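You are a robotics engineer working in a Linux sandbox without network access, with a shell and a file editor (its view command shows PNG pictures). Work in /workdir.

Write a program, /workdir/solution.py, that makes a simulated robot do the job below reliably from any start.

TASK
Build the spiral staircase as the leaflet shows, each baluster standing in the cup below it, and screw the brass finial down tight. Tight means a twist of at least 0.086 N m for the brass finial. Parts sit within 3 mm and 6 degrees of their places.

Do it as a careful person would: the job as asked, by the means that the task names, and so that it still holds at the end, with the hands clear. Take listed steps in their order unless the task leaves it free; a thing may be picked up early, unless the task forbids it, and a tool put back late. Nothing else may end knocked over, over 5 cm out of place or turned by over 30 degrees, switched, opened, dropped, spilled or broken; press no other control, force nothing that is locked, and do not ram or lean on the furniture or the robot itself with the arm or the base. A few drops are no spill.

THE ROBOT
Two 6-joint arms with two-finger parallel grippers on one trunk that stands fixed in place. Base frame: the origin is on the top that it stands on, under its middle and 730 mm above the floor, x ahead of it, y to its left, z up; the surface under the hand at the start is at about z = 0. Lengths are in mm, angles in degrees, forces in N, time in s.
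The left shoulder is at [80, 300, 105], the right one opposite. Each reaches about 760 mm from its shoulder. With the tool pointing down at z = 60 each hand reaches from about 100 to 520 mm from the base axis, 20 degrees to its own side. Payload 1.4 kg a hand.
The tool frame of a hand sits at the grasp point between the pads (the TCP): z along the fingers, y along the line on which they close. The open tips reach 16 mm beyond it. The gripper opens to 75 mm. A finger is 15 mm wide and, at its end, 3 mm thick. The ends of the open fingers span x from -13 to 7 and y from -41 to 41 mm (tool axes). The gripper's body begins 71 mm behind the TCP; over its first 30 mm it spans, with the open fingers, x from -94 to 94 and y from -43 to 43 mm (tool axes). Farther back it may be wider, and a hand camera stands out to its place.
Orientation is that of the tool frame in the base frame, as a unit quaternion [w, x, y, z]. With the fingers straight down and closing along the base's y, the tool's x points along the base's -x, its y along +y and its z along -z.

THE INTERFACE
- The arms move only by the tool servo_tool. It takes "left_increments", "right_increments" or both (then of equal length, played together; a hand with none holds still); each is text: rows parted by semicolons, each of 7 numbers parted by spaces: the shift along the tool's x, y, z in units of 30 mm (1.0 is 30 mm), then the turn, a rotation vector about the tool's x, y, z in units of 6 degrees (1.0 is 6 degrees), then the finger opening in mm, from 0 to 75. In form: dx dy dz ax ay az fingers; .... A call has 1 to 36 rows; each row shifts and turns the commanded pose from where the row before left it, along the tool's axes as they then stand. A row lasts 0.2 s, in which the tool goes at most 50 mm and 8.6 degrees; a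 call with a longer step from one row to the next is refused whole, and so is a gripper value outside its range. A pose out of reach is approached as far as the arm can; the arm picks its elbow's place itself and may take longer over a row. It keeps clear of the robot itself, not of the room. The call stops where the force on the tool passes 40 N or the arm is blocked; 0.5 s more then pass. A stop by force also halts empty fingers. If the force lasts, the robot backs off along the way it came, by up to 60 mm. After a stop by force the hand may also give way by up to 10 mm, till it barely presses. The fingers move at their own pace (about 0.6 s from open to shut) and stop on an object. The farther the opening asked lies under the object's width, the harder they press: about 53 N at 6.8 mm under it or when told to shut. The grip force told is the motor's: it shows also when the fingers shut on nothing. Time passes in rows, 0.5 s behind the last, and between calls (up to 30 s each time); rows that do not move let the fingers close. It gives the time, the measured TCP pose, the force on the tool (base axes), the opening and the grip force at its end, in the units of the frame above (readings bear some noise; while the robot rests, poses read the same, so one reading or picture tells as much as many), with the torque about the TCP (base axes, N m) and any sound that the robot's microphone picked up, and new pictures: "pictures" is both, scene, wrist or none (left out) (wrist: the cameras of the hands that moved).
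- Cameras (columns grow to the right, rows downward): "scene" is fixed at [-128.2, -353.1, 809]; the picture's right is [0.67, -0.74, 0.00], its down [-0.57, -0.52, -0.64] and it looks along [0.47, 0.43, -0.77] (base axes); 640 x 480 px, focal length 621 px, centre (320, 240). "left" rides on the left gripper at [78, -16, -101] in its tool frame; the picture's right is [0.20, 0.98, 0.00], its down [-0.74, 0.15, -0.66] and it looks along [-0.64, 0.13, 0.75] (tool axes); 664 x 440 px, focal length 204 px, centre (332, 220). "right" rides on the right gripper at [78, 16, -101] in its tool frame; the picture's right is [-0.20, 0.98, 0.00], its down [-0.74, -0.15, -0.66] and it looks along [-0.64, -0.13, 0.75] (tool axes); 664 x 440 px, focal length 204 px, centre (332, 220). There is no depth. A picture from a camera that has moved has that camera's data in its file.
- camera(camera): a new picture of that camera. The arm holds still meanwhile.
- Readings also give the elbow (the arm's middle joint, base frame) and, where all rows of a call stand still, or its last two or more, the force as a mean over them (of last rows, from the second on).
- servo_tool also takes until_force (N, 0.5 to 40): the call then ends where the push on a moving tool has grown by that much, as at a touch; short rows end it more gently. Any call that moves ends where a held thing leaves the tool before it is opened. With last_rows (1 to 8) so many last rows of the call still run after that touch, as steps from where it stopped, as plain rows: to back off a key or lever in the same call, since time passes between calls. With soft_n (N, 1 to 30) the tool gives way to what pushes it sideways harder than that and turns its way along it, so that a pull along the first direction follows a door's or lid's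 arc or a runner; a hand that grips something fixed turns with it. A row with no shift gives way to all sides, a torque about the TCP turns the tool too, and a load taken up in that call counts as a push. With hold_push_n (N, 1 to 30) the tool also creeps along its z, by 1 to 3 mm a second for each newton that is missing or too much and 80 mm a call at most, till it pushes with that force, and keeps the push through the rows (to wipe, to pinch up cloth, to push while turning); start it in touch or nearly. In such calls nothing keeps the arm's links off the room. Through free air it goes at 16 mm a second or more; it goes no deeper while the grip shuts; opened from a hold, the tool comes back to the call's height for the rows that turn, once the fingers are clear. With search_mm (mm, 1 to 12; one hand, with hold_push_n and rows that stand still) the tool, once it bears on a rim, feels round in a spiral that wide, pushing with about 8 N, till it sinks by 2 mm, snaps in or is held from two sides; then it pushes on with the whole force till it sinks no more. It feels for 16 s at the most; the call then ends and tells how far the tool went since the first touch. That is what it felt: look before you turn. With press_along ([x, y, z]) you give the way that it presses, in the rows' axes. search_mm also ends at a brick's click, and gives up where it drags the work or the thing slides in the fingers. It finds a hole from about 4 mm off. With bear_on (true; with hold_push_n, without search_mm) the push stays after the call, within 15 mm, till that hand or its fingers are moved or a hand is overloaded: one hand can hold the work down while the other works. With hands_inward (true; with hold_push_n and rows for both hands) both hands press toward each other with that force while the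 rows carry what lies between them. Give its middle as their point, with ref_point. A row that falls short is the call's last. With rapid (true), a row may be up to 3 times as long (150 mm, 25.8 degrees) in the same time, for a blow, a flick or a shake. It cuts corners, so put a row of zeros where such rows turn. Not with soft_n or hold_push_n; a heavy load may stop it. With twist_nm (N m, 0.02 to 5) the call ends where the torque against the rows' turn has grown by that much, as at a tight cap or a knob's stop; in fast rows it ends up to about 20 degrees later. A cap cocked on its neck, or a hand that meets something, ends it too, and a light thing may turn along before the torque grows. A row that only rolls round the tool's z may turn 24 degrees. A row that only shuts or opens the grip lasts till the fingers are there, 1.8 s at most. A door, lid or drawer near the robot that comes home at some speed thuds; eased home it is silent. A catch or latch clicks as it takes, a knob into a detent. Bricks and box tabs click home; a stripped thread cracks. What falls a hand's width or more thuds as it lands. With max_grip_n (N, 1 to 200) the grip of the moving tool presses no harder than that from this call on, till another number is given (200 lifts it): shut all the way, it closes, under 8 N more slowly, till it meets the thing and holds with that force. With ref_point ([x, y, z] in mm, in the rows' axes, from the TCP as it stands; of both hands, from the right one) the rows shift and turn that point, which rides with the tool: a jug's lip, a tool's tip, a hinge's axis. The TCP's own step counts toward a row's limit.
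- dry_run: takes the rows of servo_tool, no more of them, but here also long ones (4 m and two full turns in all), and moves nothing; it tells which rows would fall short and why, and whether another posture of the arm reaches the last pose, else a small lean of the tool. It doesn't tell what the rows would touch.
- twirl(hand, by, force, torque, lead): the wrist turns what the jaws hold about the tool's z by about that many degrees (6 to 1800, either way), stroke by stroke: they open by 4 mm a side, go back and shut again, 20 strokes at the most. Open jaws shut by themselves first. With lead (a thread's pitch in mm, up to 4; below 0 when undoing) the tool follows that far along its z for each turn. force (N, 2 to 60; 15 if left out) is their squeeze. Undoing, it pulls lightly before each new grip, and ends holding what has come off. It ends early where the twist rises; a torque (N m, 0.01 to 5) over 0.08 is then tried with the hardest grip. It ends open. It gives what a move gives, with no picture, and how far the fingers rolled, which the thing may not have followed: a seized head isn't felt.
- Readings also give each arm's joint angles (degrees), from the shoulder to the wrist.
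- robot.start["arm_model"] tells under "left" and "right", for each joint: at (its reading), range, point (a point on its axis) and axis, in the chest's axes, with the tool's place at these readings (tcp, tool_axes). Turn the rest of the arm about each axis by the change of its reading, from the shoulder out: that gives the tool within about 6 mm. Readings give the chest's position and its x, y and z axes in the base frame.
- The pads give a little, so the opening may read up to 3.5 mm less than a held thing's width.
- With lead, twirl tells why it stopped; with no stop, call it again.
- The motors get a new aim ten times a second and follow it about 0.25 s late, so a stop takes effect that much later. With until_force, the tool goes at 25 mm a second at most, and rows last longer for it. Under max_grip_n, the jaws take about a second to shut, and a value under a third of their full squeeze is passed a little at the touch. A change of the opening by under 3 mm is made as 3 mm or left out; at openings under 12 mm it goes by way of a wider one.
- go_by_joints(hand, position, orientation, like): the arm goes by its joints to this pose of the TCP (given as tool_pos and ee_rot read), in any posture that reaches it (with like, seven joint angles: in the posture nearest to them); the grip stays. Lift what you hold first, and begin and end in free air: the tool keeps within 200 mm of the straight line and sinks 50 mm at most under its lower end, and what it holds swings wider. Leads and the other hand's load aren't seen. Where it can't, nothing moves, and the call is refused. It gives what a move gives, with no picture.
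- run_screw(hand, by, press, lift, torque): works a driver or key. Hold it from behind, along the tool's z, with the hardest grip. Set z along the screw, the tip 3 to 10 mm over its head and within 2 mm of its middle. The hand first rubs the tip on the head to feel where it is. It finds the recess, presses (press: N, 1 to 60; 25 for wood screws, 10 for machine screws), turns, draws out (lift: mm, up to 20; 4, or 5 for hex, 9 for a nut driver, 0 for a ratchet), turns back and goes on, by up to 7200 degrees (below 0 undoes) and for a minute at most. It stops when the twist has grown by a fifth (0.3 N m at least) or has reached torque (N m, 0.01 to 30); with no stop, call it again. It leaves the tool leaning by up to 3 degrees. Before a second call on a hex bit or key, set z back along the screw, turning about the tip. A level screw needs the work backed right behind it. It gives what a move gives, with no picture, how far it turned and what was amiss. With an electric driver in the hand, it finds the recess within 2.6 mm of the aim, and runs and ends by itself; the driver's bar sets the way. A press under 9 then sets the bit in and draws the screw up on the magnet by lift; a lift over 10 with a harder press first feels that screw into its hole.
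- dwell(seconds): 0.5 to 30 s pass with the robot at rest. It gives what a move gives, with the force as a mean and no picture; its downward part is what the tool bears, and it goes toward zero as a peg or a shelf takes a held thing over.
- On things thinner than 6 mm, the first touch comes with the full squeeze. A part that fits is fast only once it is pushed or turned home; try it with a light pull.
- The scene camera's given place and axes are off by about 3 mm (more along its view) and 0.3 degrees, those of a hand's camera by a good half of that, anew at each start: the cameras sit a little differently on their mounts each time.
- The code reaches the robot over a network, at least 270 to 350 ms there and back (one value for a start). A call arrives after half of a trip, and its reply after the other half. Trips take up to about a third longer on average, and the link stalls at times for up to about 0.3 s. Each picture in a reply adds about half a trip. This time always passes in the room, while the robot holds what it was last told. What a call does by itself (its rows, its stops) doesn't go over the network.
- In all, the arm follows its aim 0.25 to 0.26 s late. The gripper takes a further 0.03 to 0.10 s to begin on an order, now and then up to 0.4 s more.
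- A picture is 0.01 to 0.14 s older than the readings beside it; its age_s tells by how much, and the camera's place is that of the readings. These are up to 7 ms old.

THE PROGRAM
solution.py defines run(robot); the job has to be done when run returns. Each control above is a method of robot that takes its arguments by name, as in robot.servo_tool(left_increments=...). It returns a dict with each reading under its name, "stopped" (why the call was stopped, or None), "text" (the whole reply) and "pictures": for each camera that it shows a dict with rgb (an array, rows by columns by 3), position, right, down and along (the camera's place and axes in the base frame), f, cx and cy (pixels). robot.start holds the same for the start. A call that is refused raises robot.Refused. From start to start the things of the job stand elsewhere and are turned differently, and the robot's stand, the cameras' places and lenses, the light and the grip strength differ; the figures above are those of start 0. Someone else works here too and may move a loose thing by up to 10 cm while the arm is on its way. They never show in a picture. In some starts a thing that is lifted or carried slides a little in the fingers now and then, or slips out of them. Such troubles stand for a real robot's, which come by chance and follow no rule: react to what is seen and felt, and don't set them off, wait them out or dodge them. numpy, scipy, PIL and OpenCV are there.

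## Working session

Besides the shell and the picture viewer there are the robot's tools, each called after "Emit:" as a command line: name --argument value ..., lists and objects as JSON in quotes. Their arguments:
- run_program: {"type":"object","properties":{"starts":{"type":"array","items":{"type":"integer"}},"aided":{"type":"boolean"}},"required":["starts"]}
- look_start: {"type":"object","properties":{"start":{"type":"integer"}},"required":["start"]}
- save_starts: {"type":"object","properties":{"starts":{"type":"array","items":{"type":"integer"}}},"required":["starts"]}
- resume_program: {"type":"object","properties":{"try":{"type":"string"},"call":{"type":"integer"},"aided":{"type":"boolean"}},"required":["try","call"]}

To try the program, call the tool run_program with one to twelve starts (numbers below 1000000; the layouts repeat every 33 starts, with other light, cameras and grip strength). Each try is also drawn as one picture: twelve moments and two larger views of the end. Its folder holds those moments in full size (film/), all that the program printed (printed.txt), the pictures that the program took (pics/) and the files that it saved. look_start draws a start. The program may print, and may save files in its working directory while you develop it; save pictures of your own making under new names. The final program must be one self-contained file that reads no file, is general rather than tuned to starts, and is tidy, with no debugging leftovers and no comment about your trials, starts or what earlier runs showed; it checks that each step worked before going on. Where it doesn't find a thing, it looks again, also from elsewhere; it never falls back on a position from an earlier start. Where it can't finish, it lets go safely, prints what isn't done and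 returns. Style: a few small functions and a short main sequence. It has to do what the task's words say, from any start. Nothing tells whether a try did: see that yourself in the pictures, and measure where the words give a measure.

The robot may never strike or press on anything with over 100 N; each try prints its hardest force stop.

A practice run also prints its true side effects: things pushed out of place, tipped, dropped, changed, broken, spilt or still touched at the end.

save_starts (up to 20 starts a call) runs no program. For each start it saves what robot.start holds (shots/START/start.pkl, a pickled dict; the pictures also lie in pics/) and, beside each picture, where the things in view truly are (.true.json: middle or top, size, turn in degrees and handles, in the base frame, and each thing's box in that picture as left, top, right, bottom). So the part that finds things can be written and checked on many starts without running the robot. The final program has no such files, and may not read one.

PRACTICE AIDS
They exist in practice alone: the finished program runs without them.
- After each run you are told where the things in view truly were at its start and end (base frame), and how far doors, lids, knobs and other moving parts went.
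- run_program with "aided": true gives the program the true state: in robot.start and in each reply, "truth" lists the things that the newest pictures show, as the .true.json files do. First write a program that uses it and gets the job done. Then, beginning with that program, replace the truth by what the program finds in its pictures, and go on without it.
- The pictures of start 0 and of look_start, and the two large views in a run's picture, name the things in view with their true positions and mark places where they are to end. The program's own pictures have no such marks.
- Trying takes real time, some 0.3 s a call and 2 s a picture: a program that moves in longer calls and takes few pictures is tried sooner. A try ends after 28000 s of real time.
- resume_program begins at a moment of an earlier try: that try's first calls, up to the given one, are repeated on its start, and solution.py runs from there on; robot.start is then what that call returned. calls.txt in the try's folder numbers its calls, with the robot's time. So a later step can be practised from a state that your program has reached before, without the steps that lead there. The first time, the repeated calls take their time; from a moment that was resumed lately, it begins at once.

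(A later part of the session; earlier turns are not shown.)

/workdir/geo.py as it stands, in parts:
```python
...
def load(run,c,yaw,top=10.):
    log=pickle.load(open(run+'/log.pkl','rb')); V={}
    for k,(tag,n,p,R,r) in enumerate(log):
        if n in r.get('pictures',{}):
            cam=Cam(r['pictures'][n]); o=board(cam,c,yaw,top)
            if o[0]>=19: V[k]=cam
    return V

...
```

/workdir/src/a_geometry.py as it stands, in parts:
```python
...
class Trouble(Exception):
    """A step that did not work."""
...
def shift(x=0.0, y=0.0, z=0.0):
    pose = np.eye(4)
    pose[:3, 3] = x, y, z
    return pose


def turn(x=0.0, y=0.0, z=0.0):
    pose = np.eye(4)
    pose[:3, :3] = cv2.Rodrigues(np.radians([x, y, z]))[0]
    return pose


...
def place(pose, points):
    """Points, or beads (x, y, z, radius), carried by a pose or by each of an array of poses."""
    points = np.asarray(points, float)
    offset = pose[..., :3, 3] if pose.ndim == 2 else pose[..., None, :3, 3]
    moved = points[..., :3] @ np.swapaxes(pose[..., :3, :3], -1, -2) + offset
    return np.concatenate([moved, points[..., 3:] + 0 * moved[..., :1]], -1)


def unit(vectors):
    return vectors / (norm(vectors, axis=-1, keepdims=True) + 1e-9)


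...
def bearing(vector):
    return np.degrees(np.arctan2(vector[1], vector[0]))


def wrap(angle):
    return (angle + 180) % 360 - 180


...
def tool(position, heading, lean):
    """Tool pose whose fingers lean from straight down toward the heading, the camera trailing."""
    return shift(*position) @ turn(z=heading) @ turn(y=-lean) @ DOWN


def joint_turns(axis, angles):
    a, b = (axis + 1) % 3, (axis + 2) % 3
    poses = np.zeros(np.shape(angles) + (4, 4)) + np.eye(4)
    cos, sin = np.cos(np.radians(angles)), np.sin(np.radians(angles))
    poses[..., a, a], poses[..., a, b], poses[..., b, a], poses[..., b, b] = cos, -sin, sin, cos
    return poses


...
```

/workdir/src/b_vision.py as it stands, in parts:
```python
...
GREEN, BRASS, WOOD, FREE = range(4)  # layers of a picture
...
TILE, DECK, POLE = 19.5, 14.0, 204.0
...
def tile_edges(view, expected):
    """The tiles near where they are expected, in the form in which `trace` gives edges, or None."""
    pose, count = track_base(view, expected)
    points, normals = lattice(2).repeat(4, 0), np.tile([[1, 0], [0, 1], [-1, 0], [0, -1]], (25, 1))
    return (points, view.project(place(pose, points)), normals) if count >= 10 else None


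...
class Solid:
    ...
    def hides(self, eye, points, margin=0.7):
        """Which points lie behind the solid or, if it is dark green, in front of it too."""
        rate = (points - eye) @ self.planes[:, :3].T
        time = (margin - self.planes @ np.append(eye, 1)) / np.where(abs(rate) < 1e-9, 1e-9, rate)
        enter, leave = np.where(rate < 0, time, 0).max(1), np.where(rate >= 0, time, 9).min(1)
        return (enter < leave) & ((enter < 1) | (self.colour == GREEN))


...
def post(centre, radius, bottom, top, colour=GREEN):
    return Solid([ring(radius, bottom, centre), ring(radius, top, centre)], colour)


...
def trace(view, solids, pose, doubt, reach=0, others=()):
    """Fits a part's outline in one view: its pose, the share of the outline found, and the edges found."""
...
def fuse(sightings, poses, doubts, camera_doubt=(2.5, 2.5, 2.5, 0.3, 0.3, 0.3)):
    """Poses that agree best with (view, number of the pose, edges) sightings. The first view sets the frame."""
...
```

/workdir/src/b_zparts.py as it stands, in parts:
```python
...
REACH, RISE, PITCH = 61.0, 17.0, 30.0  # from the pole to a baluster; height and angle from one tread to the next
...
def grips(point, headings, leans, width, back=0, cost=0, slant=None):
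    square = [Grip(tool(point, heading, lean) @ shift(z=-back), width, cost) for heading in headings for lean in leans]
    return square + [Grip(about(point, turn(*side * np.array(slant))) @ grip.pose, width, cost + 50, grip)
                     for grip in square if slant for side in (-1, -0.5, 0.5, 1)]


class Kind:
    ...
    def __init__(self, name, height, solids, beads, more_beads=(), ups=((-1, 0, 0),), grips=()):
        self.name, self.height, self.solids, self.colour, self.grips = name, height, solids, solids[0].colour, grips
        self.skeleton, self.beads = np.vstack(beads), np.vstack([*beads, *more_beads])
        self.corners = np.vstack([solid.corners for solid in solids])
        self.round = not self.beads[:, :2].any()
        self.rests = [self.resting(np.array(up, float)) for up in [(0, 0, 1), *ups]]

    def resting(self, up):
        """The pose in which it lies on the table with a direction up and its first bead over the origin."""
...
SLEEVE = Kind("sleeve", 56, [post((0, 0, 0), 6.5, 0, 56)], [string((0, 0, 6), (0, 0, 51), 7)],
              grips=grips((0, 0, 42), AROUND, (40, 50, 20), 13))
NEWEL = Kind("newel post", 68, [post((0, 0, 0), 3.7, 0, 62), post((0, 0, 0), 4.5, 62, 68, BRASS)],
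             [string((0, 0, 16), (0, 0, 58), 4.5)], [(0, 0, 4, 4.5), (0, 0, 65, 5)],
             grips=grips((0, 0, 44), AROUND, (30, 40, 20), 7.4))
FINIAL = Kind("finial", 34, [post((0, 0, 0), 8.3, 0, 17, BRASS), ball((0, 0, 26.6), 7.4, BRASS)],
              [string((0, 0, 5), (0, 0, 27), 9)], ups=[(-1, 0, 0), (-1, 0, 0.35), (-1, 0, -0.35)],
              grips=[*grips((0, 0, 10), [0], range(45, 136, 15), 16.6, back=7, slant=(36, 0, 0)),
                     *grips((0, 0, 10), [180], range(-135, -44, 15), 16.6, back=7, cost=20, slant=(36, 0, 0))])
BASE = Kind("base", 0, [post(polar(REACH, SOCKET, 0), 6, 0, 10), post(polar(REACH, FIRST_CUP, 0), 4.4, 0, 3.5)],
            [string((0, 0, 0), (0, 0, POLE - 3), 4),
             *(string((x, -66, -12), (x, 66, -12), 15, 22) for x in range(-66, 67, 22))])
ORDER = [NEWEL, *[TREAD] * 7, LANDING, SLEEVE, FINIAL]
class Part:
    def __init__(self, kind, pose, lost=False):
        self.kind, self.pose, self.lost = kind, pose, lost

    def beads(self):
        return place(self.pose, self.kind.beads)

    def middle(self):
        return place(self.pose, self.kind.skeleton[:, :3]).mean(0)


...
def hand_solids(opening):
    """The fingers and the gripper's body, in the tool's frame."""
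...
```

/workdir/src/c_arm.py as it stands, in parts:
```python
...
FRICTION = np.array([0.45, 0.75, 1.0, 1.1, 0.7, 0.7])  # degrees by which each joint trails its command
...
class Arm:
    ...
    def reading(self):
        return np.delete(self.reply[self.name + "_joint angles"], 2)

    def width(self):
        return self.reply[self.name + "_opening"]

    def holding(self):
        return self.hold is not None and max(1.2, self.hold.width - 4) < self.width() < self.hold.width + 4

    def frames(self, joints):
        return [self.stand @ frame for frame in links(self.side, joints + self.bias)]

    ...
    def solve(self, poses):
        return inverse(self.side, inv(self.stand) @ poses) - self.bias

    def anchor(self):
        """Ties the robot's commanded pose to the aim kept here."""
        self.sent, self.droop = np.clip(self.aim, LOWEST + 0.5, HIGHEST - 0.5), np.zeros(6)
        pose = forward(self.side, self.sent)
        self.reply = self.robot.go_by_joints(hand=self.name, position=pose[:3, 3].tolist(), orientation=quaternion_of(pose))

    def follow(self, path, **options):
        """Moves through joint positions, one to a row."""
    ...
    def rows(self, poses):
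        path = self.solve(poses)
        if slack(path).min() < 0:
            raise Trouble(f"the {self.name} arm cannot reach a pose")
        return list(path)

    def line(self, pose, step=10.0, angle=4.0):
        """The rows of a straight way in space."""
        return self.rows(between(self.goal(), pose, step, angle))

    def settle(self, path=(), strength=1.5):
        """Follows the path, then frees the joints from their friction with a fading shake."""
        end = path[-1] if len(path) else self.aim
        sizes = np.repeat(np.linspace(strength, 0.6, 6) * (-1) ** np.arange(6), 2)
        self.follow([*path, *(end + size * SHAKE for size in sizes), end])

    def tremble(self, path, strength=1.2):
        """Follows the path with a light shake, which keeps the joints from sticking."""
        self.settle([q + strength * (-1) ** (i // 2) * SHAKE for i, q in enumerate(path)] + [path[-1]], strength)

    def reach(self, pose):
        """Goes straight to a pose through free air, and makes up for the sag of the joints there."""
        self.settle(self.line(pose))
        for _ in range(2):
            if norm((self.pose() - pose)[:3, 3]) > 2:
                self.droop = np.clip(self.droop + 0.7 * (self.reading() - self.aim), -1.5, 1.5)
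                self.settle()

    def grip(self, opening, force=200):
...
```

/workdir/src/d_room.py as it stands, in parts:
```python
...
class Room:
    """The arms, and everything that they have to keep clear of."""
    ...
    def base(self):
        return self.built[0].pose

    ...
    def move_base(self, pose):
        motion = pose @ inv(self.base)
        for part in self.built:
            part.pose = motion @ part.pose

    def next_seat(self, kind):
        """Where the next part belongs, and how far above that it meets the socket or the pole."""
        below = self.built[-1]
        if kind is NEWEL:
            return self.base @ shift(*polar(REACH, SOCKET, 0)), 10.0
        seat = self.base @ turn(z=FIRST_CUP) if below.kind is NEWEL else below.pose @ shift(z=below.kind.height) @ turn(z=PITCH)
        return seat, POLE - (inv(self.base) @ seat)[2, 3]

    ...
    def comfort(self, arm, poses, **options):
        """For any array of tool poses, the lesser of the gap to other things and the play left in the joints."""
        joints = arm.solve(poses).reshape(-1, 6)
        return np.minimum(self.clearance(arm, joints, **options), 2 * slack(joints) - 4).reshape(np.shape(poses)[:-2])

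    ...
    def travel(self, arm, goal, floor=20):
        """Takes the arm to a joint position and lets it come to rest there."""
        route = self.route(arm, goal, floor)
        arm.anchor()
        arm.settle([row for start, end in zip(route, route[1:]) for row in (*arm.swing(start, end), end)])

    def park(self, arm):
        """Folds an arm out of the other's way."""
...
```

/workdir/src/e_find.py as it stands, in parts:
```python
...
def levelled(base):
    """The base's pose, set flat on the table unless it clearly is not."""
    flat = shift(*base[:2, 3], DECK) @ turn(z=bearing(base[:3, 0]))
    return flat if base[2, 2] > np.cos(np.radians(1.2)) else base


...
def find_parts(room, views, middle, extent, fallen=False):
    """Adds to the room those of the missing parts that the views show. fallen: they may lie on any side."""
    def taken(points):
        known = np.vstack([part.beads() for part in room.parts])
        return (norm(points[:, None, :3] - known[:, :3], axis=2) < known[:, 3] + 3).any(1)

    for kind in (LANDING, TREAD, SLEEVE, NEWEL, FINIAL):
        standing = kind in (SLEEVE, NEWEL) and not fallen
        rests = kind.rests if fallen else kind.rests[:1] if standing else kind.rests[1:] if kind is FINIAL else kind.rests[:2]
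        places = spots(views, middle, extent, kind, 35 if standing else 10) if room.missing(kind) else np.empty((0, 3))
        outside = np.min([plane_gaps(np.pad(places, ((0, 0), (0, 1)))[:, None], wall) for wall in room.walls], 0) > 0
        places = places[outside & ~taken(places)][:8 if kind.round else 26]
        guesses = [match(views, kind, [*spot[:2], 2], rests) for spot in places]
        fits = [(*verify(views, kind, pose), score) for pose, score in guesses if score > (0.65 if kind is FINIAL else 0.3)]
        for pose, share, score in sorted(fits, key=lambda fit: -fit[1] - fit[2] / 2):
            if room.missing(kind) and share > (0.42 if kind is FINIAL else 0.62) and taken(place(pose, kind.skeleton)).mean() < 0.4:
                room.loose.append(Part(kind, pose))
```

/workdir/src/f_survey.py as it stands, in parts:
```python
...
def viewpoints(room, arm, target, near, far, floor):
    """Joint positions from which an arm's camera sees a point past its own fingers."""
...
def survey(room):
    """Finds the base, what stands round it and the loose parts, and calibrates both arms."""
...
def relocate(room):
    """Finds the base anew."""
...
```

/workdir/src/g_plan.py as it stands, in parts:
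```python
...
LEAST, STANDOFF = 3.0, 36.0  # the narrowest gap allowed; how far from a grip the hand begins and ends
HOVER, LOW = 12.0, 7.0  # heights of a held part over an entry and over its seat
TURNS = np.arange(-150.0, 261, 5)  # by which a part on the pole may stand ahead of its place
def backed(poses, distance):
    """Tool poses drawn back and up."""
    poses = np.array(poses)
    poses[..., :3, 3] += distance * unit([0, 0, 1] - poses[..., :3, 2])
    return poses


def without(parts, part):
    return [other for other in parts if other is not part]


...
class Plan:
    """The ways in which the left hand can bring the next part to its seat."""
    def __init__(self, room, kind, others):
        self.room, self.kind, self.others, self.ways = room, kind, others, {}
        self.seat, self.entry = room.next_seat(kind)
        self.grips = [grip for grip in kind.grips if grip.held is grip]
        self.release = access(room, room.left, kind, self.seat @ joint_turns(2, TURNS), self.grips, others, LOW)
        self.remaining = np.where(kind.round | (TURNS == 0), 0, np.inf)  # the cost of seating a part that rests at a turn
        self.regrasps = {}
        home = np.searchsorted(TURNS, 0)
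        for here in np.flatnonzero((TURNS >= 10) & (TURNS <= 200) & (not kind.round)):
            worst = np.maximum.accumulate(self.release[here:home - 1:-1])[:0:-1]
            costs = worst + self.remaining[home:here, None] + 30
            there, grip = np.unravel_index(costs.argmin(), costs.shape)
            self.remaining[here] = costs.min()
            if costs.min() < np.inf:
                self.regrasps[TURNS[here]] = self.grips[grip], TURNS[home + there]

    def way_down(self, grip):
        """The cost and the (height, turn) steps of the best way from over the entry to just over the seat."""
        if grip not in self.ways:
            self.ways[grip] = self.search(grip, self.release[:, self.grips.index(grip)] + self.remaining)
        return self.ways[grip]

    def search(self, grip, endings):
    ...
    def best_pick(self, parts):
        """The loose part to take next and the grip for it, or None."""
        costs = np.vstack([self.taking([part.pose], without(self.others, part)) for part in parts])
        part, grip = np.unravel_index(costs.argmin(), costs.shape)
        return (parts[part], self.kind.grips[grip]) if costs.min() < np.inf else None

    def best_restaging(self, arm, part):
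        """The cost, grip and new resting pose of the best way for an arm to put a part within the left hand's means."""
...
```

```bash
cd /workdir && grep -n "def gap" -A22 src_ctx4/*.py expbase.py | cut -c1-260 | head -40; grep -n "ROD\|TIP" src_ctx4/*.py | head; cat exp11.py exp12.py | cut -c1-240; ls runs/024_start0/pics | head -8; head -12 runs/024_start0/calls.txt | cut -c1-200; cat runs/024_start0/pics/$(ls runs/024_start0/pics | grep json | head -1) | head -c 600; df -h . | tail -1
```

```text
expbase.py:17:def gap(v,shape,pose,base,tag,oth=()):
expbase.py-18-    "part in the pole's frame as seen by one view"
expbase.py-19-    T,s2=fit_part(v,shape,pose,[4,4,4,1,1,1],10,oth)
expbase.py-20-    B,n=track_base(v,base); B=B if n>=12 else base
expbase.py-21-    top=B@shift(z=POLE); o=[*oth,(shape,T)]
expbase.py-22-    P,s0=fit_part(v,TIP,B,[4,4,4,.01,.01,.01],10,o)
expbase.py-23-    P,s1=fit_part(v,[Solid(SPINDLE[0].corners-[0,0,POLE],BRASS)],P@shift(z=POLE),[3,3,2,.4,.4,.01],0,o); keep(tag,v,P=P@shift(z=-POLE),T=T,T0=pose,B=B)
expbase.py-24-    rel=shift(*-P[:3,3])@T; rel=turn(*-np.cross([0,0,1],P[:3,2])*57.3)@rel; u=unit(P[:3,3]-v.eye); n_=unit(np.cross(u,[0,0,1]))
expbase.py-25-    print('  ',tag,'n',n,'share %.2f %.2f %.2f'%(s0,s1,s2),'d',rel[:3,3],'lat %.2f tilt %.2f'%(rel[:3,3]@n_,rel[:3,2]@n_*57.3),'pole',P[:3,3]-place(base,[0,0,POLE]))
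expbase.py-26-    return rel,n_
expbase.py-27-def fuse(E):
expbase.py-28-    N=np.array([n[:2] for _,n in E]); d=np.linalg.solve(N,[r[:3,3]@n for r,n in E]); a=np.linalg.solve(N,[r[:3,2]@n for r,n in E])
expbase.py-29-    return np.r_[d,E[1][0][2,3]],np.degrees([-a[1],a[0],0])
expbase.py-30-def finial_search(v,c,shape=None,tilt=93):
expbase.py-31-    shape=shape or FINIAL; best=[]
expbase.py-32-    for yaw in range(0,360,15):
expbase.py-33-        T=shift(*c)@turn(z=yaw)@turn(y=tilt)@shift(z=-17); pts,nr,col=outline(v.eye,shape,T,v.hand)
expbase.py-34-        if len(pts)<10: continue
expbase.py-35-        T=slide(v,T,pts,nr,col,12); best.append((edge_support(v,*image_normals(v,T,pts,nr),col).mean(),yaw,T))
expbase.py-36-    best.sort(key=lambda b:-b[0]); return fit_part(v,shape,best[0][2],[3,3,3,2,2,8])
expbase.py-37-ROD=[post((0,0,0),2.7,-110,0,BRASS)]
expbase.py-38-def sight(v,shape,pose,hand,op,base,tag,rod=ROD):
expbase.py-39-    whole=shape+[Solid(place(inv(pose)@hand,s.corners)) for s in hand_solids(op)]
def test(robot):
    L,R=restore(robot,ST['arms']); base,held,axis=ST['base'],ST['held'],ST['axis']+[-3,14,0]; P=place(base,[0,0,POLE]); out=bearing(P-[60,300,0])
    def tell(tag):
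        v=R.look(); keep(tag,v,T=L.pose()@held); r=L.reply
        print(tag,'lag',(L.pose()-L.goal())[:3,3],'%.1f'%rotation(L.pose()@inv(L.goal()))[2],'w',L.width(),'tz',r['left_ft_torque'][2],[(t['centre'],t['yaw']) for n in ('finial','base') for t in things(robot.truth,n)],[k for k in r if 'soun
    at=lambda a,z: shift(axis[0],axis[1],z)@turn(z=out+a)@tool([0,0,10],0,75)@shift(z=-7)
    arc=lambda a,b,z: list(L.solve([at(x,z) for x in np.linspace(a,b,int(abs(a-b)/7)+2)[1:]]))
    L.grip(50); L.follow(L.line(at(-57,212))); a=-57; N=[];D=[]
    for b in (-57,0):
        L.settle(arc(a,b,212)); a=b; v=L.look(); T,sh=fit_part(v,FINIAL,shift(axis[0],axis[1],210),[5,5,5,.3,.3,.3],14); keep('axis',v,T=T)
        n=unit(np.cross(T[:3,3]-v.eye,[0,0,1])); N.append(n[:2]); D.append(n@T[:3,3]); print(T[:3,3],sh,(L.pose()-L.goal())[:3,3])
    axis[:2]=np.linalg.solve(N,D); print('axis',axis); L.grip(34)
    for i in range(22):
        L.settle(arc(a,2,212-i/7)); L.grip(0,20); L.tremble(arc(2,-57,210-i/7)); a=-57; tell(i); L.grip(34)
    state(robot,L,R,base=base,held=held,axis=axis)
def test(robot):
    L,R=restore(robot,ST['arms']); base,held,axis=ST['base'],ST['held'],ST['axis']+[2,2,0]; P=place(base,[0,0,POLE]); out=bearing(ST['base'][:3,3]-[60,300,0])
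    def tell(tag):
        r=L.reply; v=R.look(); keep(tag,v,T=L.pose()@held)
        print(tag,'lag',(L.pose()-L.goal())[:3,3],'dq',L.reading()-L.aim,'%.1f'%rotation(L.pose()@inv(L.goal()))[2],'w',L.width(),'tz',r['left_ft_torque'][2],[(t['centre'],t['yaw']) for n in ('finial','base') for t in things(robot.truth,n)]
    at=lambda a,z: shift(axis[0],axis[1],z)@turn(z=out+a)@tool([0,0,10],0,75)@shift(z=-7)
    arc=lambda a,b,z: list(L.solve([at(x,z) for x in np.linspace(a,b,int(abs(a-b)/7)+2)[1:]])); a=-57
    for i in range(5):
        L.settle(arc(a,2,210)); L.grip(0,20); L.tremble(arc(2,-27,206)); tell(i);  L.tremble(arc(-27,-57,206)); a=-57; tell(i); L.grip(34)
    state(robot,L,R,base=base,held=held,axis=axis)
000_left.json
000_left.png
000_right.json
000_right.png
000_scene.json
000_scene.png
013_left.json
013_left.png
1 1.0 s go_by_joints
2 2.5 s servo_tool
3 5.2 s servo_tool
4 7.3 s servo_tool
5 8.3 s go_by_joints
6 9.7 s servo_tool
7 12.3 s servo_tool
8 14.4 s servo_tool
9 20.6 s servo_tool
10 20.9 s camera
11 26.0 s servo_tool
12 26.4 s camera
{"position": [321.5, 277.8, 218.1], "right": [-0.2106, 0.9775, -0.0098], "down": [0.7442, 0.1668, 0.6468], "along": [0.6338, 0.1289, -0.7626], "f": 204.1, "cx": 332.0, "cy": 220.0, "age_s": 0.031}/dev/vda        252G  2.7G   79G   4% /
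```

```bash
cd /workdir && for r in 020 021 022 023; do echo == $r; cut -c1-190 runs/${r}_start26/printed.txt | head -32; done; (export OMP_NUM_THREADS=1 OPENBLAS_NUM_THREADS=1; cat tmp/prep.py | head -30)
```

```text
== 020
[300.75 118.42 209.46] 0.6097560975609756 [2.7  3.06 1.83]
[307.57 120.54 212.52] 0.6428571428571429 [ 0.76  2.38 -0.64]
axis [300.74 124.53 216.41]
0 lag [1.36 1.71 1.75] 0.0 w 16.6 tz -0.05 [([308.0, 125.0, 226.0], 69.0), ([308.0, 125.0, 109.0], -175.0)] []
1 lag [1.4  2.32 0.41] 0.1 w 16.6 tz -0.01 [([308.0, 125.0, 226.0], 18.0), ([308.0, 125.0, 109.0], -175.0)] []
2 lag [ 1.31  2.46 -0.47] 0.0 w 16.6 tz 0.0 [([308.0, 125.0, 225.0], -26.0), ([308.0, 125.0, 109.0], -176.0)] []
3 lag [ 1.28  1.72 -0.31] -0.0 w 16.6 tz 0.01 [([308.0, 125.0, 225.0], -75.0), ([308.0, 125.0, 109.0], -176.0)] []
4 lag [ 1.02  2.2  -2.16] -0.2 w 16.6 tz -0.02 [([308.0, 125.0, 225.0], -117.0), ([308.0, 125.0, 109.0], -176.0)] []
5 lag [ 1.31  2.18 -1.65] -0.1 w 16.6 tz 0.04 [([308.0, 125.0, 225.0], -164.0), ([308.0, 125.0, 109.0], -176.0)] []
6 lag [ 1.25  1.88 -3.74] -0.4 w 16.6 tz -0.01 [([308.0, 125.0, 225.0], 153.0), ([308.0, 125.0, 109.0], -176.0)] []
7 lag [ 1.05  1.44 -0.46] -0.0 w 16.6 tz 0.06 [([308.0, 125.0, 225.0], 105.0), ([308.0, 125.0, 109.0], -176.0)] []
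8 lag [ 1.24  2.02 -1.44] 0.0 w 16.6 tz 0.05 [([308.0, 125.0, 225.0], 64.0), ([308.0, 125.0, 109.0], -176.0)] []
9 lag [ 1.41  2.04 -3.36] -0.0 w 16.6 tz 0.02 [([308.0, 126.0, 225.0], 16.0), ([308.0, 126.0, 109.0], -176.0)] []
10 lag [ 1.47  2.31 -1.7 ] 0.1 w 16.6 tz 0.01 [([308.0, 126.0, 225.0], -25.0), ([308.0, 126.0, 109.0], -176.0)] []
11 lag [ 1.6   2.46 -3.82] -0.2 w 16.6 tz 0.05 [([309.0, 126.0, 224.0], -74.0), ([309.0, 126.0, 109.0], -177.0)] []
12 lag [ 1.38  2.93 -5.22] -0.3 w 16.6 tz 0.04 [([308.0, 126.0, 224.0], -116.0), ([308.0, 126.0, 109.0], -177.0)] []
13 lag [ 2.07  2.9  -3.93] -0.1 w 16.6 tz -0.02 [([309.0, 127.0, 224.0], -164.0), ([309.0, 127.0, 109.0], -177.0)] []
14 lag [ 1.74  2.79 -5.69] -0.2 w 16.6 tz 0.03 [([309.0, 127.0, 224.0], 153.0), ([309.0, 127.0, 109.0], -177.0)] []
15 lag [ 2.01  2.88 -3.72] 0.0 w 16.6 tz 0.01 [([309.0, 127.0, 224.0], 106.0), ([309.0, 127.0, 109.0], -177.0)] []
16 lag [ 2.33  1.83 -4.52] -0.3 w 16.6 tz 0.0 [([309.0, 127.0, 224.0], 63.0), ([309.0, 127.0, 109.0], -177.0)] []
17 lag [ 1.74  2.16 -5.03] -0.2 w 16.6 tz 0.06 [([309.0, 127.0, 224.0], 16.0), ([309.0, 127.0, 109.0], -177.0)] []
18 lag [ 1.91  1.41 -4.1 ] -0.0 w 16.6 tz 0.04 [([309.0, 127.0, 224.0], -26.0), ([309.0, 127.0, 109.0], -177.0)] []
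19 lag [ 2.59  2.44 -4.88] -0.1 w 16.6 tz -0.01 [([309.0, 127.0, 223.0], -72.0), ([309.0, 127.0, 109.0], -177.0)] []
20 lag [ 1.93  2.33 -5.32] -0.1 w 16.6 tz 0.05 [([309.0, 127.0, 223.0], -116.0), ([309.0, 127.0, 109.0], -177.0)] []
21 lag [ 2.54  2.14 -4.81] 0.0 w 16.9 tz -0.03 [([309.0, 127.0, 223.0], -163.0), ([309.0, 127.0, 109.0], -177.0)] []
calls 117
real s 272
== 021
0 lag [ 2.04 -0.01 -3.5 ] dq [-0.11  1.19 -0.43  0.62 -0.26 -0.79] -0.3 w 16.6 tz -0.07 [([309.0, 127.0, 223.0], -177.0), ([309.0, 127.0, 109.0], -177.0)] ['truth']
0 lag [ 0.69  0.51 -4.46] dq [ 0.19  0.97 -0.43  0.79  0.95 -0.73] -0.5 w 16.6 tz -0.02 [([309.0, 128.0, 223.0], 154.0), ([309.0, 128.0, 109.0], -178.0)] ['truth']
1 lag [ 2.42 -0.44 -2.37] dq [-0.01  1.19 -0.53  0.42 -0.16 -0.59] -0.3 w 16.6 tz -0.06 [([309.0, 128.0, 223.0], 136.0), ([309.0, 128.0, 109.0], -178.0)] ['truth']
1 lag [ 0.11 -0.2  -3.15] dq [ 0.19  0.97 -0.43  0.89  0.45 -0.23] -0.3 w 16.9 tz 0.02 [([309.0, 128.0, 223.0], 115.0), ([309.0, 128.0, 109.0], -178.0)] ['truth']
2 lag [ 1.25 -0.23 -4.12] dq [-0.01  1.09 -0.33  0.72 -0.16 -0.59] -0.3 w 17.3 tz 0.01 [([307.0, 129.0, 223.0], 114.0), ([307.0, 129.0, 109.0], -179.0)] ['truth']
2 lag [-2.47 -0.13 -5.29] dq [ 0.39  0.67  0.07  0.89  0.95 -0.23] -0.5 w 16.9 tz 0.07 [([306.0, 131.0, 223.0], 113.0), ([306.0, 131.0, 109.0], -180.0)] ['truth']
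3 lag [ 1.19 -1.01 -3.95] dq [ 0.19  1.19 -0.43  0.72 -0.06 -0.49] -0.4 w 17.3 tz 0.07 [([306.0, 131.0, 223.0], 112.0), ([306.0, 131.0, 109.0], 180.0)] ['truth']
3 lag [-3.91 -1.66 -3.87] dq [ 0.59  0.77 -0.03  1.39  0.45 -0.23] -0.7 w 16.6 tz -0.06 [([305.0, 134.0, 223.0], 111.0), ([304.0, 134.0, 110.0], 178.0)] ['truth']
4 lag [ 0.55 -0.82 -3.78] dq [ 0.09  0.89 -0.13  0.42 -0.26 -0.49] -0.5 w 16.6 tz 0.12 [([303.0, 135.0, 223.0], 110.0), ([303.0, 135.0, 109.0], 177.0)] ['truth']
4 lag [-5.29 -2.87 -3.6 ] dq [0.79 0.57 0.27 0.99 0.15 0.77] -0.6 w 15.8 tz 0.06 [([304.0, 138.0, 224.0], 108.0), ([302.0, 138.0, 110.0], 175.0)] ['truth']
calls 35
real s 85
== 022
open lag [ 3.46  2.   -3.08] 0.2 w 33.8 0.2 t [0.01, -0.01, 0.0] [-0.3, 0.5, -1.7] [([309.0, 128.0], 115.0), ([309.0, 128.0], -178.0)] []
shut lag [ 2.18 -0.03  0.12] -0.6 w 16.6 52.1 t [0.02, 0.03, 0.01] [-2.3, -2.1, 0.2] [([309.0, 128.0], 115.0), ([309.0, 128.0], -178.0)] []
-5 lag [ 2.27 -1.46 -0.3 ] -0.4 w 16.2 51.9 t [-0.02, 0.06, 0.03] [1.0, -0.3, 0.0] [([309.0, 128.0], 115.0), ([309.0, 128.0], -178.0)] []
-12 lag [ 1.78 -0.62 -0.76] -0.4 w 16.2 52.7 t [0.0, 0.0, 0.19] [-1.8, -1.2, 0.6] [([307.0, 129.0], 114.0), ([307.0, 129.0], -179.0)] []
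-19 lag [ 1.56 -0.48 -0.37] -0.3 w 16.6 52.0 t [0.06, -0.05, 0.22] [-0.6, -2.8, -0.2] [([307.0, 130.0], 113.0), ([307.0, 130.0], -179.0)] []
-26 lag [ 0.8  -0.92 -1.32] -0.6 w 16.9 52.2 t [0.08, 0.02, 0.11] [-0.2, -1.5, 0.3] [([306.0, 130.0], 113.0), ([306.0, 130.0], -180.0)] []
-33 lag [-0.08 -1.73 -1.74] -0.8 w 16.9 52.3 t [0.02, -0.03, 0.08] [-1.4, -3.6, 0.3] [([306.0, 130.0], 113.0), ([306.0, 130.0], -180.0)] []
-40 lag [-0.84 -1.12 -2.1 ] -0.7 w 16.6 52.4 t [0.13, 0.01, -0.03] [-1.3, -1.8, 1.4] [([306.0, 130.0], 113.0), ([306.0, 130.0], -180.0)] []
-47 lag [-1.17 -0.57 -2.59] -0.5 w 16.2 51.8 t [0.13, -0.16, 0.06] [-1.9, 0.0, 1.1] [([307.0, 130.0], 113.0), ([306.0, 130.0], -180.0)] []
-54 lag [-1.78  0.35 -1.96] -0.3 w 16.2 51.9 t [0.1, -0.16, 0.1] [0.5, 2.0, 1.8] [([307.0, 132.0], 112.0), ([307.0, 132.0], 179.0)] []
open lag [ 5.01  1.86 -3.71] 0.1 w 34.2 0.0 t [0.0, 0.01, -0.01] [2.0, 1.7, 0.3] [([307.0, 132.0], 112.0), ([307.0, 132.0], 179.0)] []
calls 24
real s 58
== 023
grip 0 -13 lag [ 4.67  1.76 -7.94] 1.2 t [-0.05, -0.02, 0.1] [-3.4, -1.2, -4.0]
grip 0 -28 lag [ 6.18  2.98 -6.43] 2.0 t [-0.02, -0.04, 0.07] [-2.3, -2.0, -3.7]
      [([309.0, 128.0], 115.0), ([309.0, 128.0], -178.0)]
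grip 0 -43 lag [ 5.56  2.37 -6.25] 1.3 t [0.08, -0.01, 0.08] [-3.6, -3.3, -2.3]
grip 200 -13 lag [ 1.   -0.21 -4.37] 0.7 t [0.1, -0.12, 0.37] [-5.0, -2.0, 0.4]
grip 200 -28 lag [ 0.97 -0.79 -4.61] 0.5 t [0.15, -0.23, 0.3] [-5.6, -2.6, -0.3]
      [([306.0, 131.0], 112.0), ([306.0, 131.0], 180.0)]
grip 200 -43 lag [ 0.06 -0.63 -6.32] 0.5 t [0.13, -0.24, 0.21] [-5.5, -3.5, 0.5]
grip 20 -13 lag [ 1.24 -0.41 -4.03] 0.6 t [-0.04, -0.02, 0.21] [-2.6, -2.6, -0.2]
grip 20 -28 lag [-0.36 -2.15 -5.84] 0.0 t [-0.01, -0.07, 0.22] [-3.1, -5.2, 0.4]
      [([304.0, 133.0], 111.0), ([304.0, 133.0], 178.0)]
grip 20 -43 lag [-3.82 -3.28 -7.63] -0.8 t [0.05, -0.12, 0.05] [-4.5, -5.5, 0.4]
      [([304.0, 133.0], 111.0), ([304.0, 133.0], 178.0)]
tw 0 0.05 -42 lag [ 3.22  1.9  -5.9 ] 1.1 t [0.06, -0.02, 0.09] [-3.4, -4.1, -3.8]
  !! 28 servo_tool stopped in row 3 (left hand): the torque grew by the amount asked; the commanded pose is now the measured one []
      [([304.0, 133.0], 111.0), ([304.0, 133.0], 178.0)]
tw 200 0.09 -8 lag [0. 0. 0.] 0.0 t [-0.12, -0.13, -0.14] [0.9, 2.9, 0.4]
  !! 34 servo_tool stopped in row 4 (left hand): the torque grew by the amount asked; the commanded pose is now the measured one []
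      [([304.0, 133.0], 111.0), ([304.0, 133.0], 178.0)]
tw 200 0.15 -9 lag [0. 0. 0.] 0.0 t [-0.08, -0.14, -0.2] [0.7, 3.0, 1.0]
  !! 40 servo_tool stopped in row 6 (left hand): the torque grew by the amount asked; the commanded pose is now the measured one []
      [([303.0, 135.0], 110.0), ([303.0, 135.0], 177.0)]
tw 200 0.30 -19 lag [0. 0. 0.] 0.0 t [-0.08, -0.15, -0.08] [2.0, 1.1, 2.2]
real s 66
# calibrated views of run 024 in the true frame -> tmp/views_S.pkl
exec(open('dev.py').read())
for s in (0,1,6,7,12,17,20,25,26,28,31):
    E=pickle.load(open('runs/024_start%d/log.pkl'%s,'rb'))
    t=[t for t in truth(s) if 'base' in t['name']][0]; tb=shift(*t['centre'][:2],DECK)@turn(z=t['yaw']); use=E
    if s==20: tb=shift(350,127,DECK)@turn(z=-95); use=E[3:]
    if s==25: tb=shift(407,299,DECK)@turn(z=179)
    if s==1: use=E[:9]
    for n,side in (('left',1),('right',-1)):
        a=Arm.__new__(Arm); a.side=side; a.root=np.array([60,300*side,0]); a.bias=np.zeros(6); a.stand=np.eye(4); a.mount=a.given_mount=[e for e in E if e.get('arm')==n][0]['mount']
        S=[(e['q'],inv(e['pose'])@e['seen']@turn(z=180*(e['seen'][:3,0]@tb[:3,0]<0))) for e in use if e.get('arm')==n and e['seen'] is not None]
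        if S: r=calibrate(a,S,tb); print(s,n,len(S),r.std(0))
        for e in E:
            if e.get('arm')==n: e['hand']=a.frames(e['q'])[-1]; e['pose']=e['hand']@a.mount
    pickle.dump((E,tb),open('tmp/views_%d.pkl'%s,'wb'))
```

```bash
cd /workdir && python - <<'EOF'
import re
def sub(f,a,b):
    s=open(f).read(); assert s.count(a)==1,(f,a,s.count(a)); open(f,'w').write(s.replace(a,b))
sub('src/g_plan.py','''        self.regrasps = {}
        home = np.searchsorted(TURNS, 0)
        for here in np.flatnonzero((TURNS >= 10) & (TURNS <= 200) & (not kind.round)):
            worst = np.maximum.accumulate(self.release[here:home - 1:-1])[:0:-1]
            costs = worst + self.remaining[home:here, None] + 30
            there, grip = np.unravel_index(costs.argmin(), costs.shape)
            self.remaining[here] = costs.min()
            if costs.min() < np.inf:
                self.regrasps[TURNS[here]] = self.grips[grip], TURNS[home + there]
''','''        for here in np.flatnonzero((TURNS >= 10) & (TURNS <= 200) & (not kind.round)):
            self.remaining[here] = self.best_turn(TURNS[here])[0]

    def best_turn(self, angle):
        """The cost, grip and new turn of the best way to bring a part that rests on the pole round toward its place."""
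        here, home = (abs(TURNS - value).argmin() for value in (angle, 0))
        way = np.linspace(here, home, abs(here - home) + 1).round().astype(int)
        costs = np.maximum.accumulate(self.release[way]) + self.remaining[way, None] + 30
        there, grip = np.unravel_index(costs.argmin(), costs.shape)
        return costs.min(), self.grips[grip], TURNS[way[there]]
''')
sub('src/c_arm.py','''    def reach(self, pose):
        """Goes straight to a pose through free air, and makes up for the sag of the joints there."""
        self.settle(self.line(pose))
        for _ in range(2):
            if norm((self.pose() - pose)[:3, 3]) > 2:
                self.droop = np.clip(self.droop + 0.7 * (self.reading() - self.aim), -1.5, 1.5)
                self.settle()
''','''    def trim(self, tolerance=2.0):
        """Makes up for the sag of the joints, in free air."""
        for _ in range(2):
            if norm((self.pose() - self.goal())[:3, 3]) > tolerance:
                self.droop = np.clip(self.droop + 0.7 * (self.reading() - self.aim), -1.5, 1.5)
                self.settle()

    def reach(self, pose, tolerance=2.0):
        """Goes straight to a pose through free air."""
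        self.settle(self.line(pose))
        self.trim(tolerance)
''')
sub('src/b_zparts.py','''    def __init__(self, kind, pose, lost=False):
        self.kind, self.pose, self.lost = kind, pose, lost
''','''    """A part and its pose; `lost` if it has to be looked for."""

    def __init__(self, kind, pose, lost=False):
        self.kind, self.pose, self.lost = kind, pose, lost
''')
EOF
cat > src/h_work.py <<'EOF'
# ---------------------------------------------------------------- taking and putting down

SQUEEZE = 40.0


def hiders(parts, pose):
    """The solids of those parts that stand near enough to a pose to hide what is there."""
    return [(part.kind.solids, part.pose) for part in parts if norm((part.pose - pose)[:3, 3]) < 130]


def refit(room, arm, part, reach):
    """Corrects the pose of a loose part by a look from the hand."""
    others = hiders(without(room.parts, part), part.pose)
    pose, share, _ = trace(arm.look(), part.kind.solids, part.pose, [4, 4, 2, 2, 2, 3], reach, others)
    part.lost = share < part.kind.share - 0.15
    if part.lost:
        raise Trouble(f"the {part.kind.name} is not where it was")
    part.pose = pose


def take(room, arm, part, grip, lift=45.0):
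    """Picks a part up and measures how it lies in the fingers."""
    arm.grip(grip.opening)
    far = room.comfort(arm, [backed(part.pose @ grip.pose, distance) for distance in (60, 80)]).min() > 10
    stages = [80] * bool(far) + [STANDOFF, 10, 0]
    room.travel(arm, arm.solve(backed(part.pose @ grip.pose, stages[0])))
    for distance in stages[1:]:
        refit(room, arm, part, 14 if distance == stages[1] else 5)
        arm.reach(backed(part.pose @ grip.pose, distance), 2 if distance < STANDOFF else 9)
    arm.grip(0, SQUEEZE)
    room.loose.remove(part)
    arm.load, arm.hold = Part(part.kind, inv(grip.held.pose)), grip.held
    arm.tremble(arm.line(shift(z=min(lift, 22)) @ arm.goal(), 2.5))
    if lift > 22:
        arm.settle(arm.line(shift(z=lift - 22) @ arm.goal()))
    pose, share, _ = trace(arm.look(), part.kind.solids, arm.pose() @ arm.load.pose, [3] * 6, 8, hiders(room.parts, arm.pose()))
    if share < part.kind.share - 0.2:
        raise Trouble(f"the {part.kind.name} lies askew in the fingers")
    arm.load.pose = inv(arm.pose()) @ pose


def let_go(room, arm):
    """Opens the fingers and backs off. The part is among the loose ones again."""
    part, arm.load = Part(arm.load.kind, arm.pose() @ arm.load.pose), None
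    room.loose.append(part)
    arm.grip(arm.hold.opening)
    arm.settle(arm.line(backed(arm.goal(), STANDOFF)))
    return part


def put_down(room, arm, pose):
    """Lays the held part on the table."""
    goal = pose @ inv(arm.load.pose)
    goal[2, 3] -= place(pose, arm.load.kind.corners)[:, 2].min()
    room.travel(arm, arm.solve(shift(z=45) @ goal))
    arm.reach(shift(z=10) @ goal)
    arm.tremble(arm.line(shift(z=-1) @ goal, 2))
    refit(room, arm, let_go(room, arm), 10)


def restage(room, plan, parts):
    """Moves one of some parts, with either hand, to where the left hand can do better with it."""
    for arm in room.arms:
        room.park(arm)
    options = [(*plan.best_restaging(arm, part), arm, part) for arm in room.arms for part in parts]
    cost, grip, pose, arm, part = min(options, key=lambda option: option[0])
    if cost == np.inf:
        raise Trouble(f"neither hand can get at a {plan.kind.name}")
    take(room, arm, part, grip)
    put_down(room, arm, pose)
    if arm is room.right:
        room.park(arm)


# ---------------------------------------------------------------- bringing a part to its seat

def standing(seat, pose):
    """How a part stands to its seat: how far off the axis, how high, and by how much it is turned."""
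    local = inv(seat) @ pose
    return norm(local[:2, 3]), local[2, 3], wrap(bearing(local[:3, 0]) - 80) + 80


def is_seated(kind, seat, pose):
    """Whether the bore and, on a tread or the landing, the baluster's foot are in their places."""
    points = np.array([(0, 0, 0), (0, 0, kind.height) if kind.round else (REACH, 0, 0)])
    errors = place(inv(seat) @ pose, points) - points
    return norm(errors[:, :2], axis=1).max() < 2.4 and errors[:, 2].max() < kind.proud + 1.6


def landmark(room, kind, at_entry):
    """The solids by which a part is aimed, their pose, and the built part that they belong to."""
    below = room.built[-1]
    if at_entry and kind not in (NEWEL, FINIAL):
        length = min(110, room.next_seat(kind)[1])
        return [post((0, 0, 0), 2.7, -length, 0, BRASS)], room.base @ shift(z=POLE), room.built[0]
    below = room.built[0] if below.kind is NEWEL else below
    return below.kind.solids, below.pose, below


def sight(room, kind, pose, views, at_entry=False):
    """The poses of a part and of its seat, as some views show them. The first view is the left hand's."""
    solids, mark, owner = landmark(room, kind, at_entry)
    near, sightings = hiders(without(room.parts, owner), pose), []
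    for view in views:
        others = near + [(hand_solids(round(room.left.width())), room.left.pose())] * (view.arm is room.right)
        found, share, edges = trace(view, kind.solids, pose, [4, 4, 4, 2, 2, 2], 8, [*others, (solids, mark)])
        sightings += [(view, 0, edges)] * (share > 0.3)
        found, share, edges = trace(view, solids, mark, [4, 4, 1, 0.1, 0.1, 2], 10, [*others, (kind.solids, found)])
        tiles = tile_edges(view, found) if solids is BASE.solids else None
        sightings += [(view, 1, edges)] * (share > 0.3) + [(view, 1, tiles)] * (tiles is not None)
    seen = {index for view, index, _ in sightings if view.arm is room.left}
    room.built[0].lost = 1 not in seen
    if len(seen) < 2:
        raise Trouble(f"the {'base' if room.built[0].lost else kind.name} is not where it should be")
    pose, found = fuse(sightings, [pose, mark], [[3, 3, 3, 2, 2, 2], [4, 4, 1.5, 0.05, 0.05, 2]])
    motion = found @ inv(mark)
    seat = motion @ room.next_seat(kind)[0]
    room.move_base(levelled(motion @ room.base))
    return pose, seat


def sight_load(room, arms, at_entry=False):
    """Looks how the held part lies in the left hand. Gives its seat, and how it stands to that."""
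    left = room.left
    pose, seat = sight(room, left.load.kind, left.pose() @ left.load.pose, [arm.look() for arm in arms], at_entry)
    left.load.pose = inv(left.pose()) @ pose
    return seat, standing(seat, pose)


def over(arm, seat, height, angle):
    """The tool pose that holds the load at some height and turn over its seat."""
    return seat @ shift(z=height) @ turn(z=angle) @ inv(arm.load.pose)


def watch(room, point):
    """Brings the right camera to where it sees a point from the side of the left one's line of sight."""
    left, right = room.arms
    choices = viewpoints(room, right, point, 190, 480, HIGH)
    eyes = (right.frames(choices)[-1] @ right.mount)[:, :3, 3]
    sights, own = eyes - point, (left.pose() @ left.mount)[:3, 3] - point
    scores = abs(np.cross(unit(sights * [1, 1, 0]), unit(own * [1, 1, 0]))[:, 2]) / norm(sights, axis=1)
    for index, eye in enumerate(place(inv(left.pose()), eyes)):
        ends = place(inv(left.pose()), point + [(0, 0, -25), (0, 0, 0), (0, 0, 20)])
        scores[index] *= 0.3 ** sum(solid.hides(eye, ends, 3).sum() for solid in hand_solids(round(left.width())))
    for index in np.argsort(-scores)[:3]:
        with suppress(Trouble):
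            room.travel(right, choices[index], HIGH)
            return room.arms
    return [left]


def thread(room, plan, angle):
    """Sets the held part over the pole's tip, or into its socket."""
    left, depth = room.left, max(plan.entry - 11, plan.kind.proud - 3)
    room.travel(left, left.solve(over(left, plan.seat, plan.entry + HOVER, angle)))
    left.trim()
    arms = watch(room, place(plan.seat, [0, 0, plan.entry]))
    for _ in range(5):
        for look in range(3):
            seat, (off, height, _) = sight_load(room, arms, True)
            if look and off < 1:
                break
            left.reach(over(left, seat, plan.entry + 5, angle), 1.2)
        left.tremble(left.line(over(left, seat, depth, angle), 1))
        seat, (off, height, _) = sight_load(room, [left], True)
        if off < 4 and height < depth + (3 if plan.kind is NEWEL else 5):
            room.park(room.right)
            return seat, depth
        left.reach(shift(z=plan.entry + 8 - depth) @ left.goal())
    raise Trouble(f"the {plan.kind.name} does not go on")


def lower(room, seat, way):
    """Carries the held part along the pole through (height, turn) steps."""
    left = room.left
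    steps = [step for start, end in zip(way, way[1:])
             for step in np.linspace(start, end, int(max(abs(end - start) / [4, 3])) + 2)[1:]]
    left.tremble(left.rows([over(left, seat, *step) for step in steps]))


def set_home(room, angle):
    """Sets the held part down from just over its seat, and lets go. A turn of zero is its place."""
    left, kind, turned = room.left, room.left.load.kind, angle
    for attempt in range(4):
        for _ in range(3):
            seat, (_, _, now) = sight_load(room, [left])
            if kind.round or abs(now - angle) < (4 if angle else 0.9):
                break
            turned += np.clip(angle - now, -6, 6)
            left.settle(left.line(over(left, seat, LOW, turned)))
        left.tremble(left.line(over(left, seat, -2.5 - attempt, turned), 1))
        seat, _ = sight_load(room, [left])
        if kind.round or angle or is_seated(kind, seat, left.pose() @ left.load.pose):
            break
        left.tremble(left.line(over(left, seat, LOW, turned), 2))


def release(room):
    """Lets go of the part at its seat, and counts it as built if it has stayed in place."""
    part = let_go(room, room.left)
    room.loose.remove(part)
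    try:
        part.pose, seat = sight(room, part.kind, part.pose, [room.left.look()])
    except Trouble:
        part.lost = True
        raise
    finally:
        room.loose.append(part)
    accept(room, part, seat)


def accept(room, part, seat):
    if is_seated(part.kind, seat, part.pose):
        room.loose.remove(part)
        room.built.append(Part(part.kind, room.next_seat(part.kind)[0]))


def install(room, plan):
    """Brings the held part from anywhere down to its seat."""
    way = plan.way_down(room.left.hold)[1]
    if way is None:
        raise Trouble(f"there is no way to the seat of the {plan.kind.name}")
    seat, depth = thread(room, plan, way[0, 1])
    if depth > LOW:
        lower(room, seat, np.minimum(way, [depth, np.inf]))
        set_home(room, way[-1, 1])
    release(room)


def turn_home(room, plan, part):
    """Takes a part that rests on the pole anew, and turns it toward its place."""
    _, _, angle = standing(plan.seat, part.pose)
    cost, grip, goal = plan.best_turn(angle)
    if cost == np.inf:
        raise Trouble(f"the {part.kind.name} on the pole is out of reach")
    take(room, room.left, part, grip, LOW)
    seat, (_, height, angle) = sight_load(room, [room.left])
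    lower(room, seat, np.array([(height, angle), (max(height, LOW), angle), (max(height, LOW), goal), (LOW, goal)]))
    set_home(room, goal)
    release(room)


def advance(room, kind):
    """Takes the next step toward having a part of this kind in its place."""
    parts = [part for part in room.loose if part.kind is kind]
    plan = Plan(room, kind, room.parts)
    mounted = [part for part in parts if standing(plan.seat, part.pose)[0] < 8 and kind not in (NEWEL, FINIAL)]
    if room.left.load:
        install(room, plan)
    elif not parts:
        search(room, kind, room.base[:3, 3])
    elif mounted:
        turn_home(room, Plan(room, kind, without(room.parts, mounted[0])), mounted[0])
    elif pick := plan.best_pick(parts):
        take(room, room.left, *pick)
    else:
        restage(room, plan, parts)


# ---------------------------------------------------------------- screwing the finial down

TWIST = 0.15  # N m at which a stroke ends
WRENCH = tool((0, 0, 13), 0, 75) @ shift(z=-7)  # the tool's pose in the frame of the finial's seat


def orbit(room):
    """The tool poses of the longest clockwise stroke round the finial that is clear."""
    left, centre = room.left, room.built[-1].pose[:3, 3]
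    poses = shift(*centre) @ joint_turns(2, bearing(centre - left.root) + np.arange(57, -58, -6)) @ WRENCH
    clear = room.comfort(left, [poses, backed(poses, STANDOFF)], opening=34, parts=room.built[:-1]).min(0) > LEAST
    poses = max((poses[run][clear[run]] for run in np.split(np.arange(len(poses)), np.flatnonzero(~clear))), key=len)
    if len(poses) < 6:
        raise Trouble("there is no room to turn the finial")
    return poses


def find_axis(room):
    """Looks at the finial from both ends of the stroke. Gives the gap that is left under it."""
    left, poses, (sleeve, finial), sightings = room.left, backed(orbit(room), STANDOFF), room.built[-2:], []
    room.travel(left, left.solve(poses[-1]))
    for path in (poses[-1:], poses[::-1]):
        left.settle(left.rows(path))
        view = left.look()
        for index, part in enumerate((finial, sleeve)):
            pose = part.pose @ shift(z=3 * (part is finial))
            _, share, edges = trace(view, part.kind.solids, pose, [4, 4, 3, 0.1, 0.1, 1], 12, hiders(without(room.built, part), pose))
            sightings += [(view, index, edges)] * (share > 0.3)
    if sum(index == 0 for _, index, _ in sightings) < 2:
        room.built[0].lost = True
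        raise Trouble("the finial is not where it should be")
    top, below = fuse(sightings, [finial.pose @ shift(z=3), sleeve.pose], [[5, 5, 3, 0.1, 0.1, 1]] * 2, [0.5, 0.5, 0.5, 0.1, 0.1, 0.1])
    room.move_base(shift(*(top - finial.pose)[:2, 3]) @ room.base)
    return (top - below)[2, 3] - SLEEVE.height


def stroke(arm, poses):
    """Grips the finial, turns it through the poses and lets go. Tells whether the twist has ended the turn."""
    arm.grip(0, 45)
    if not arm.holding():
        raise Trouble("the fingers have missed the finial")
    path = np.array(arm.rows(shift(z=-1) @ poses))
    try:
        arm.follow(path[1:6] + 0.8 * FRICTION * np.clip(np.diff(path[:6], axis=0) / 0.3, -1, 1), twist_nm=TWIST)
    except Trouble:
        if "torque" not in (arm.reply["stopped"] or ""):
            raise
        arm.droop, droop = np.zeros(6), arm.droop
        arm.grip(34)
        arm.anchor()
        arm.droop = droop
        return True
    arm.tremble(list(path[5:]))
    arm.grip(34)
    return False


def tighten(room):
    """Screws the finial down until two strokes in a row end at the twist, with no gap left under it."""
    left, stops = room.left, 0
    left.hold = FINIAL.grips[0]
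    left.grip(34)
    for _ in range(16):
        gap = find_axis(room)
        if stops >= 2 and gap < 2.5:
            return
        poses, stops = orbit(room), 0
        left.reach(poses[0])
        for _ in range(6):
            stops = stops + 1 if stroke(left, poses) else 0
            here = np.argmin(norm(left.solve(poses) - left.aim, axis=1))
            left.settle(left.rows(poses[here::-1]))
            if stops >= 2:
                break
        left.settle(left.line(backed(poses[0], STANDOFF)))
    raise Trouble("the finial does not get tight")


EOF
cat > src/i_main.py <<'EOF'
# ---------------------------------------------------------------- the job

def steady(room, arm):
    """After trouble: takes stock of what an arm holds, lets go of what is on the pole, and backs off."""
    arm.reply = room.robot.dwell(seconds=0.5)
    if arm.load:
        seat, entry = room.next_seat(arm.load.kind)
        off, height, _ = standing(seat, arm.pose() @ arm.load.pose)
        if not arm.holding() or (off < 6 and height < entry - 2):
            let_go(room, arm).lost = True
    elif arm.opening == 0:
        arm.grip(40)
        arm.settle(arm.line(backed(arm.goal(), STANDOFF)))


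def find_lost(room):
    """Looks for whatever is not where it was."""
    if room.built[0].lost:
        relocate(room)
        room.built[0].lost = False
    for part in [part for part in room.loose if part.lost]:
        room.loose.remove(part)
        search(room, part.kind, part.middle())


def attempt(room, step, *arguments):
    """Does a step. Tells whether that went without trouble, and tidies up if not."""
    try:
        find_lost(room)
        step(room, *arguments)
        return True
    except (Trouble, room.robot.Refused) as trouble:
        print(f"Trouble: {trouble}.")
    for arm in room.arms:
        with suppress(Trouble):
            steady(room, arm)
    return False


def build(room):
    """Puts the parts in place in their order, and tightens the finial."""
    for number, kind in enumerate(ORDER, 1):
        for _ in range(14):
            if len(room.built) <= number:
                attempt(room, advance, kind)
        if len(room.built) <= number:
            raise Trouble(f"part {number}, a {kind.name}, and those after it are not in place")
    if not any(attempt(room, tighten) for _ in range(4)):
        raise Trouble("the finial is not tight")


def run(robot):
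    room = Room(robot)
    try:
        survey(room)
        build(room)
        print("The staircase is built and the finial is tight.")
    except (Trouble, robot.Refused) as trouble:
        print(f"Not done: {trouble}.")
    for arm in room.arms:
        with suppress(Trouble):
            room.park(arm)
EOF
python - <<'EOF'
def sub(f,a,b):
    s=open(f).read(); assert s.count(a)==1,(f,a,s.count(a)); open(f,'w').write(s.replace(a,b))
sub('/workdir/src/b_zparts.py','''        self.round = not self.beads[:, :2].any()
''','''        self.round = not self.beads[:, :2].any()
        self.share = 0.42 if self.colour == BRASS else 0.62  # of its outline that has to show for it to count as found
        self.proud = 7.0 if self.colour == BRASS else 0.0  # how far over its seat it stands until it is screwed down
''')
sub('/workdir/src/e_find.py','share > (0.42 if kind is FINIAL else 0.62)','share > kind.share')
EOF
```

```text
(no output)
```

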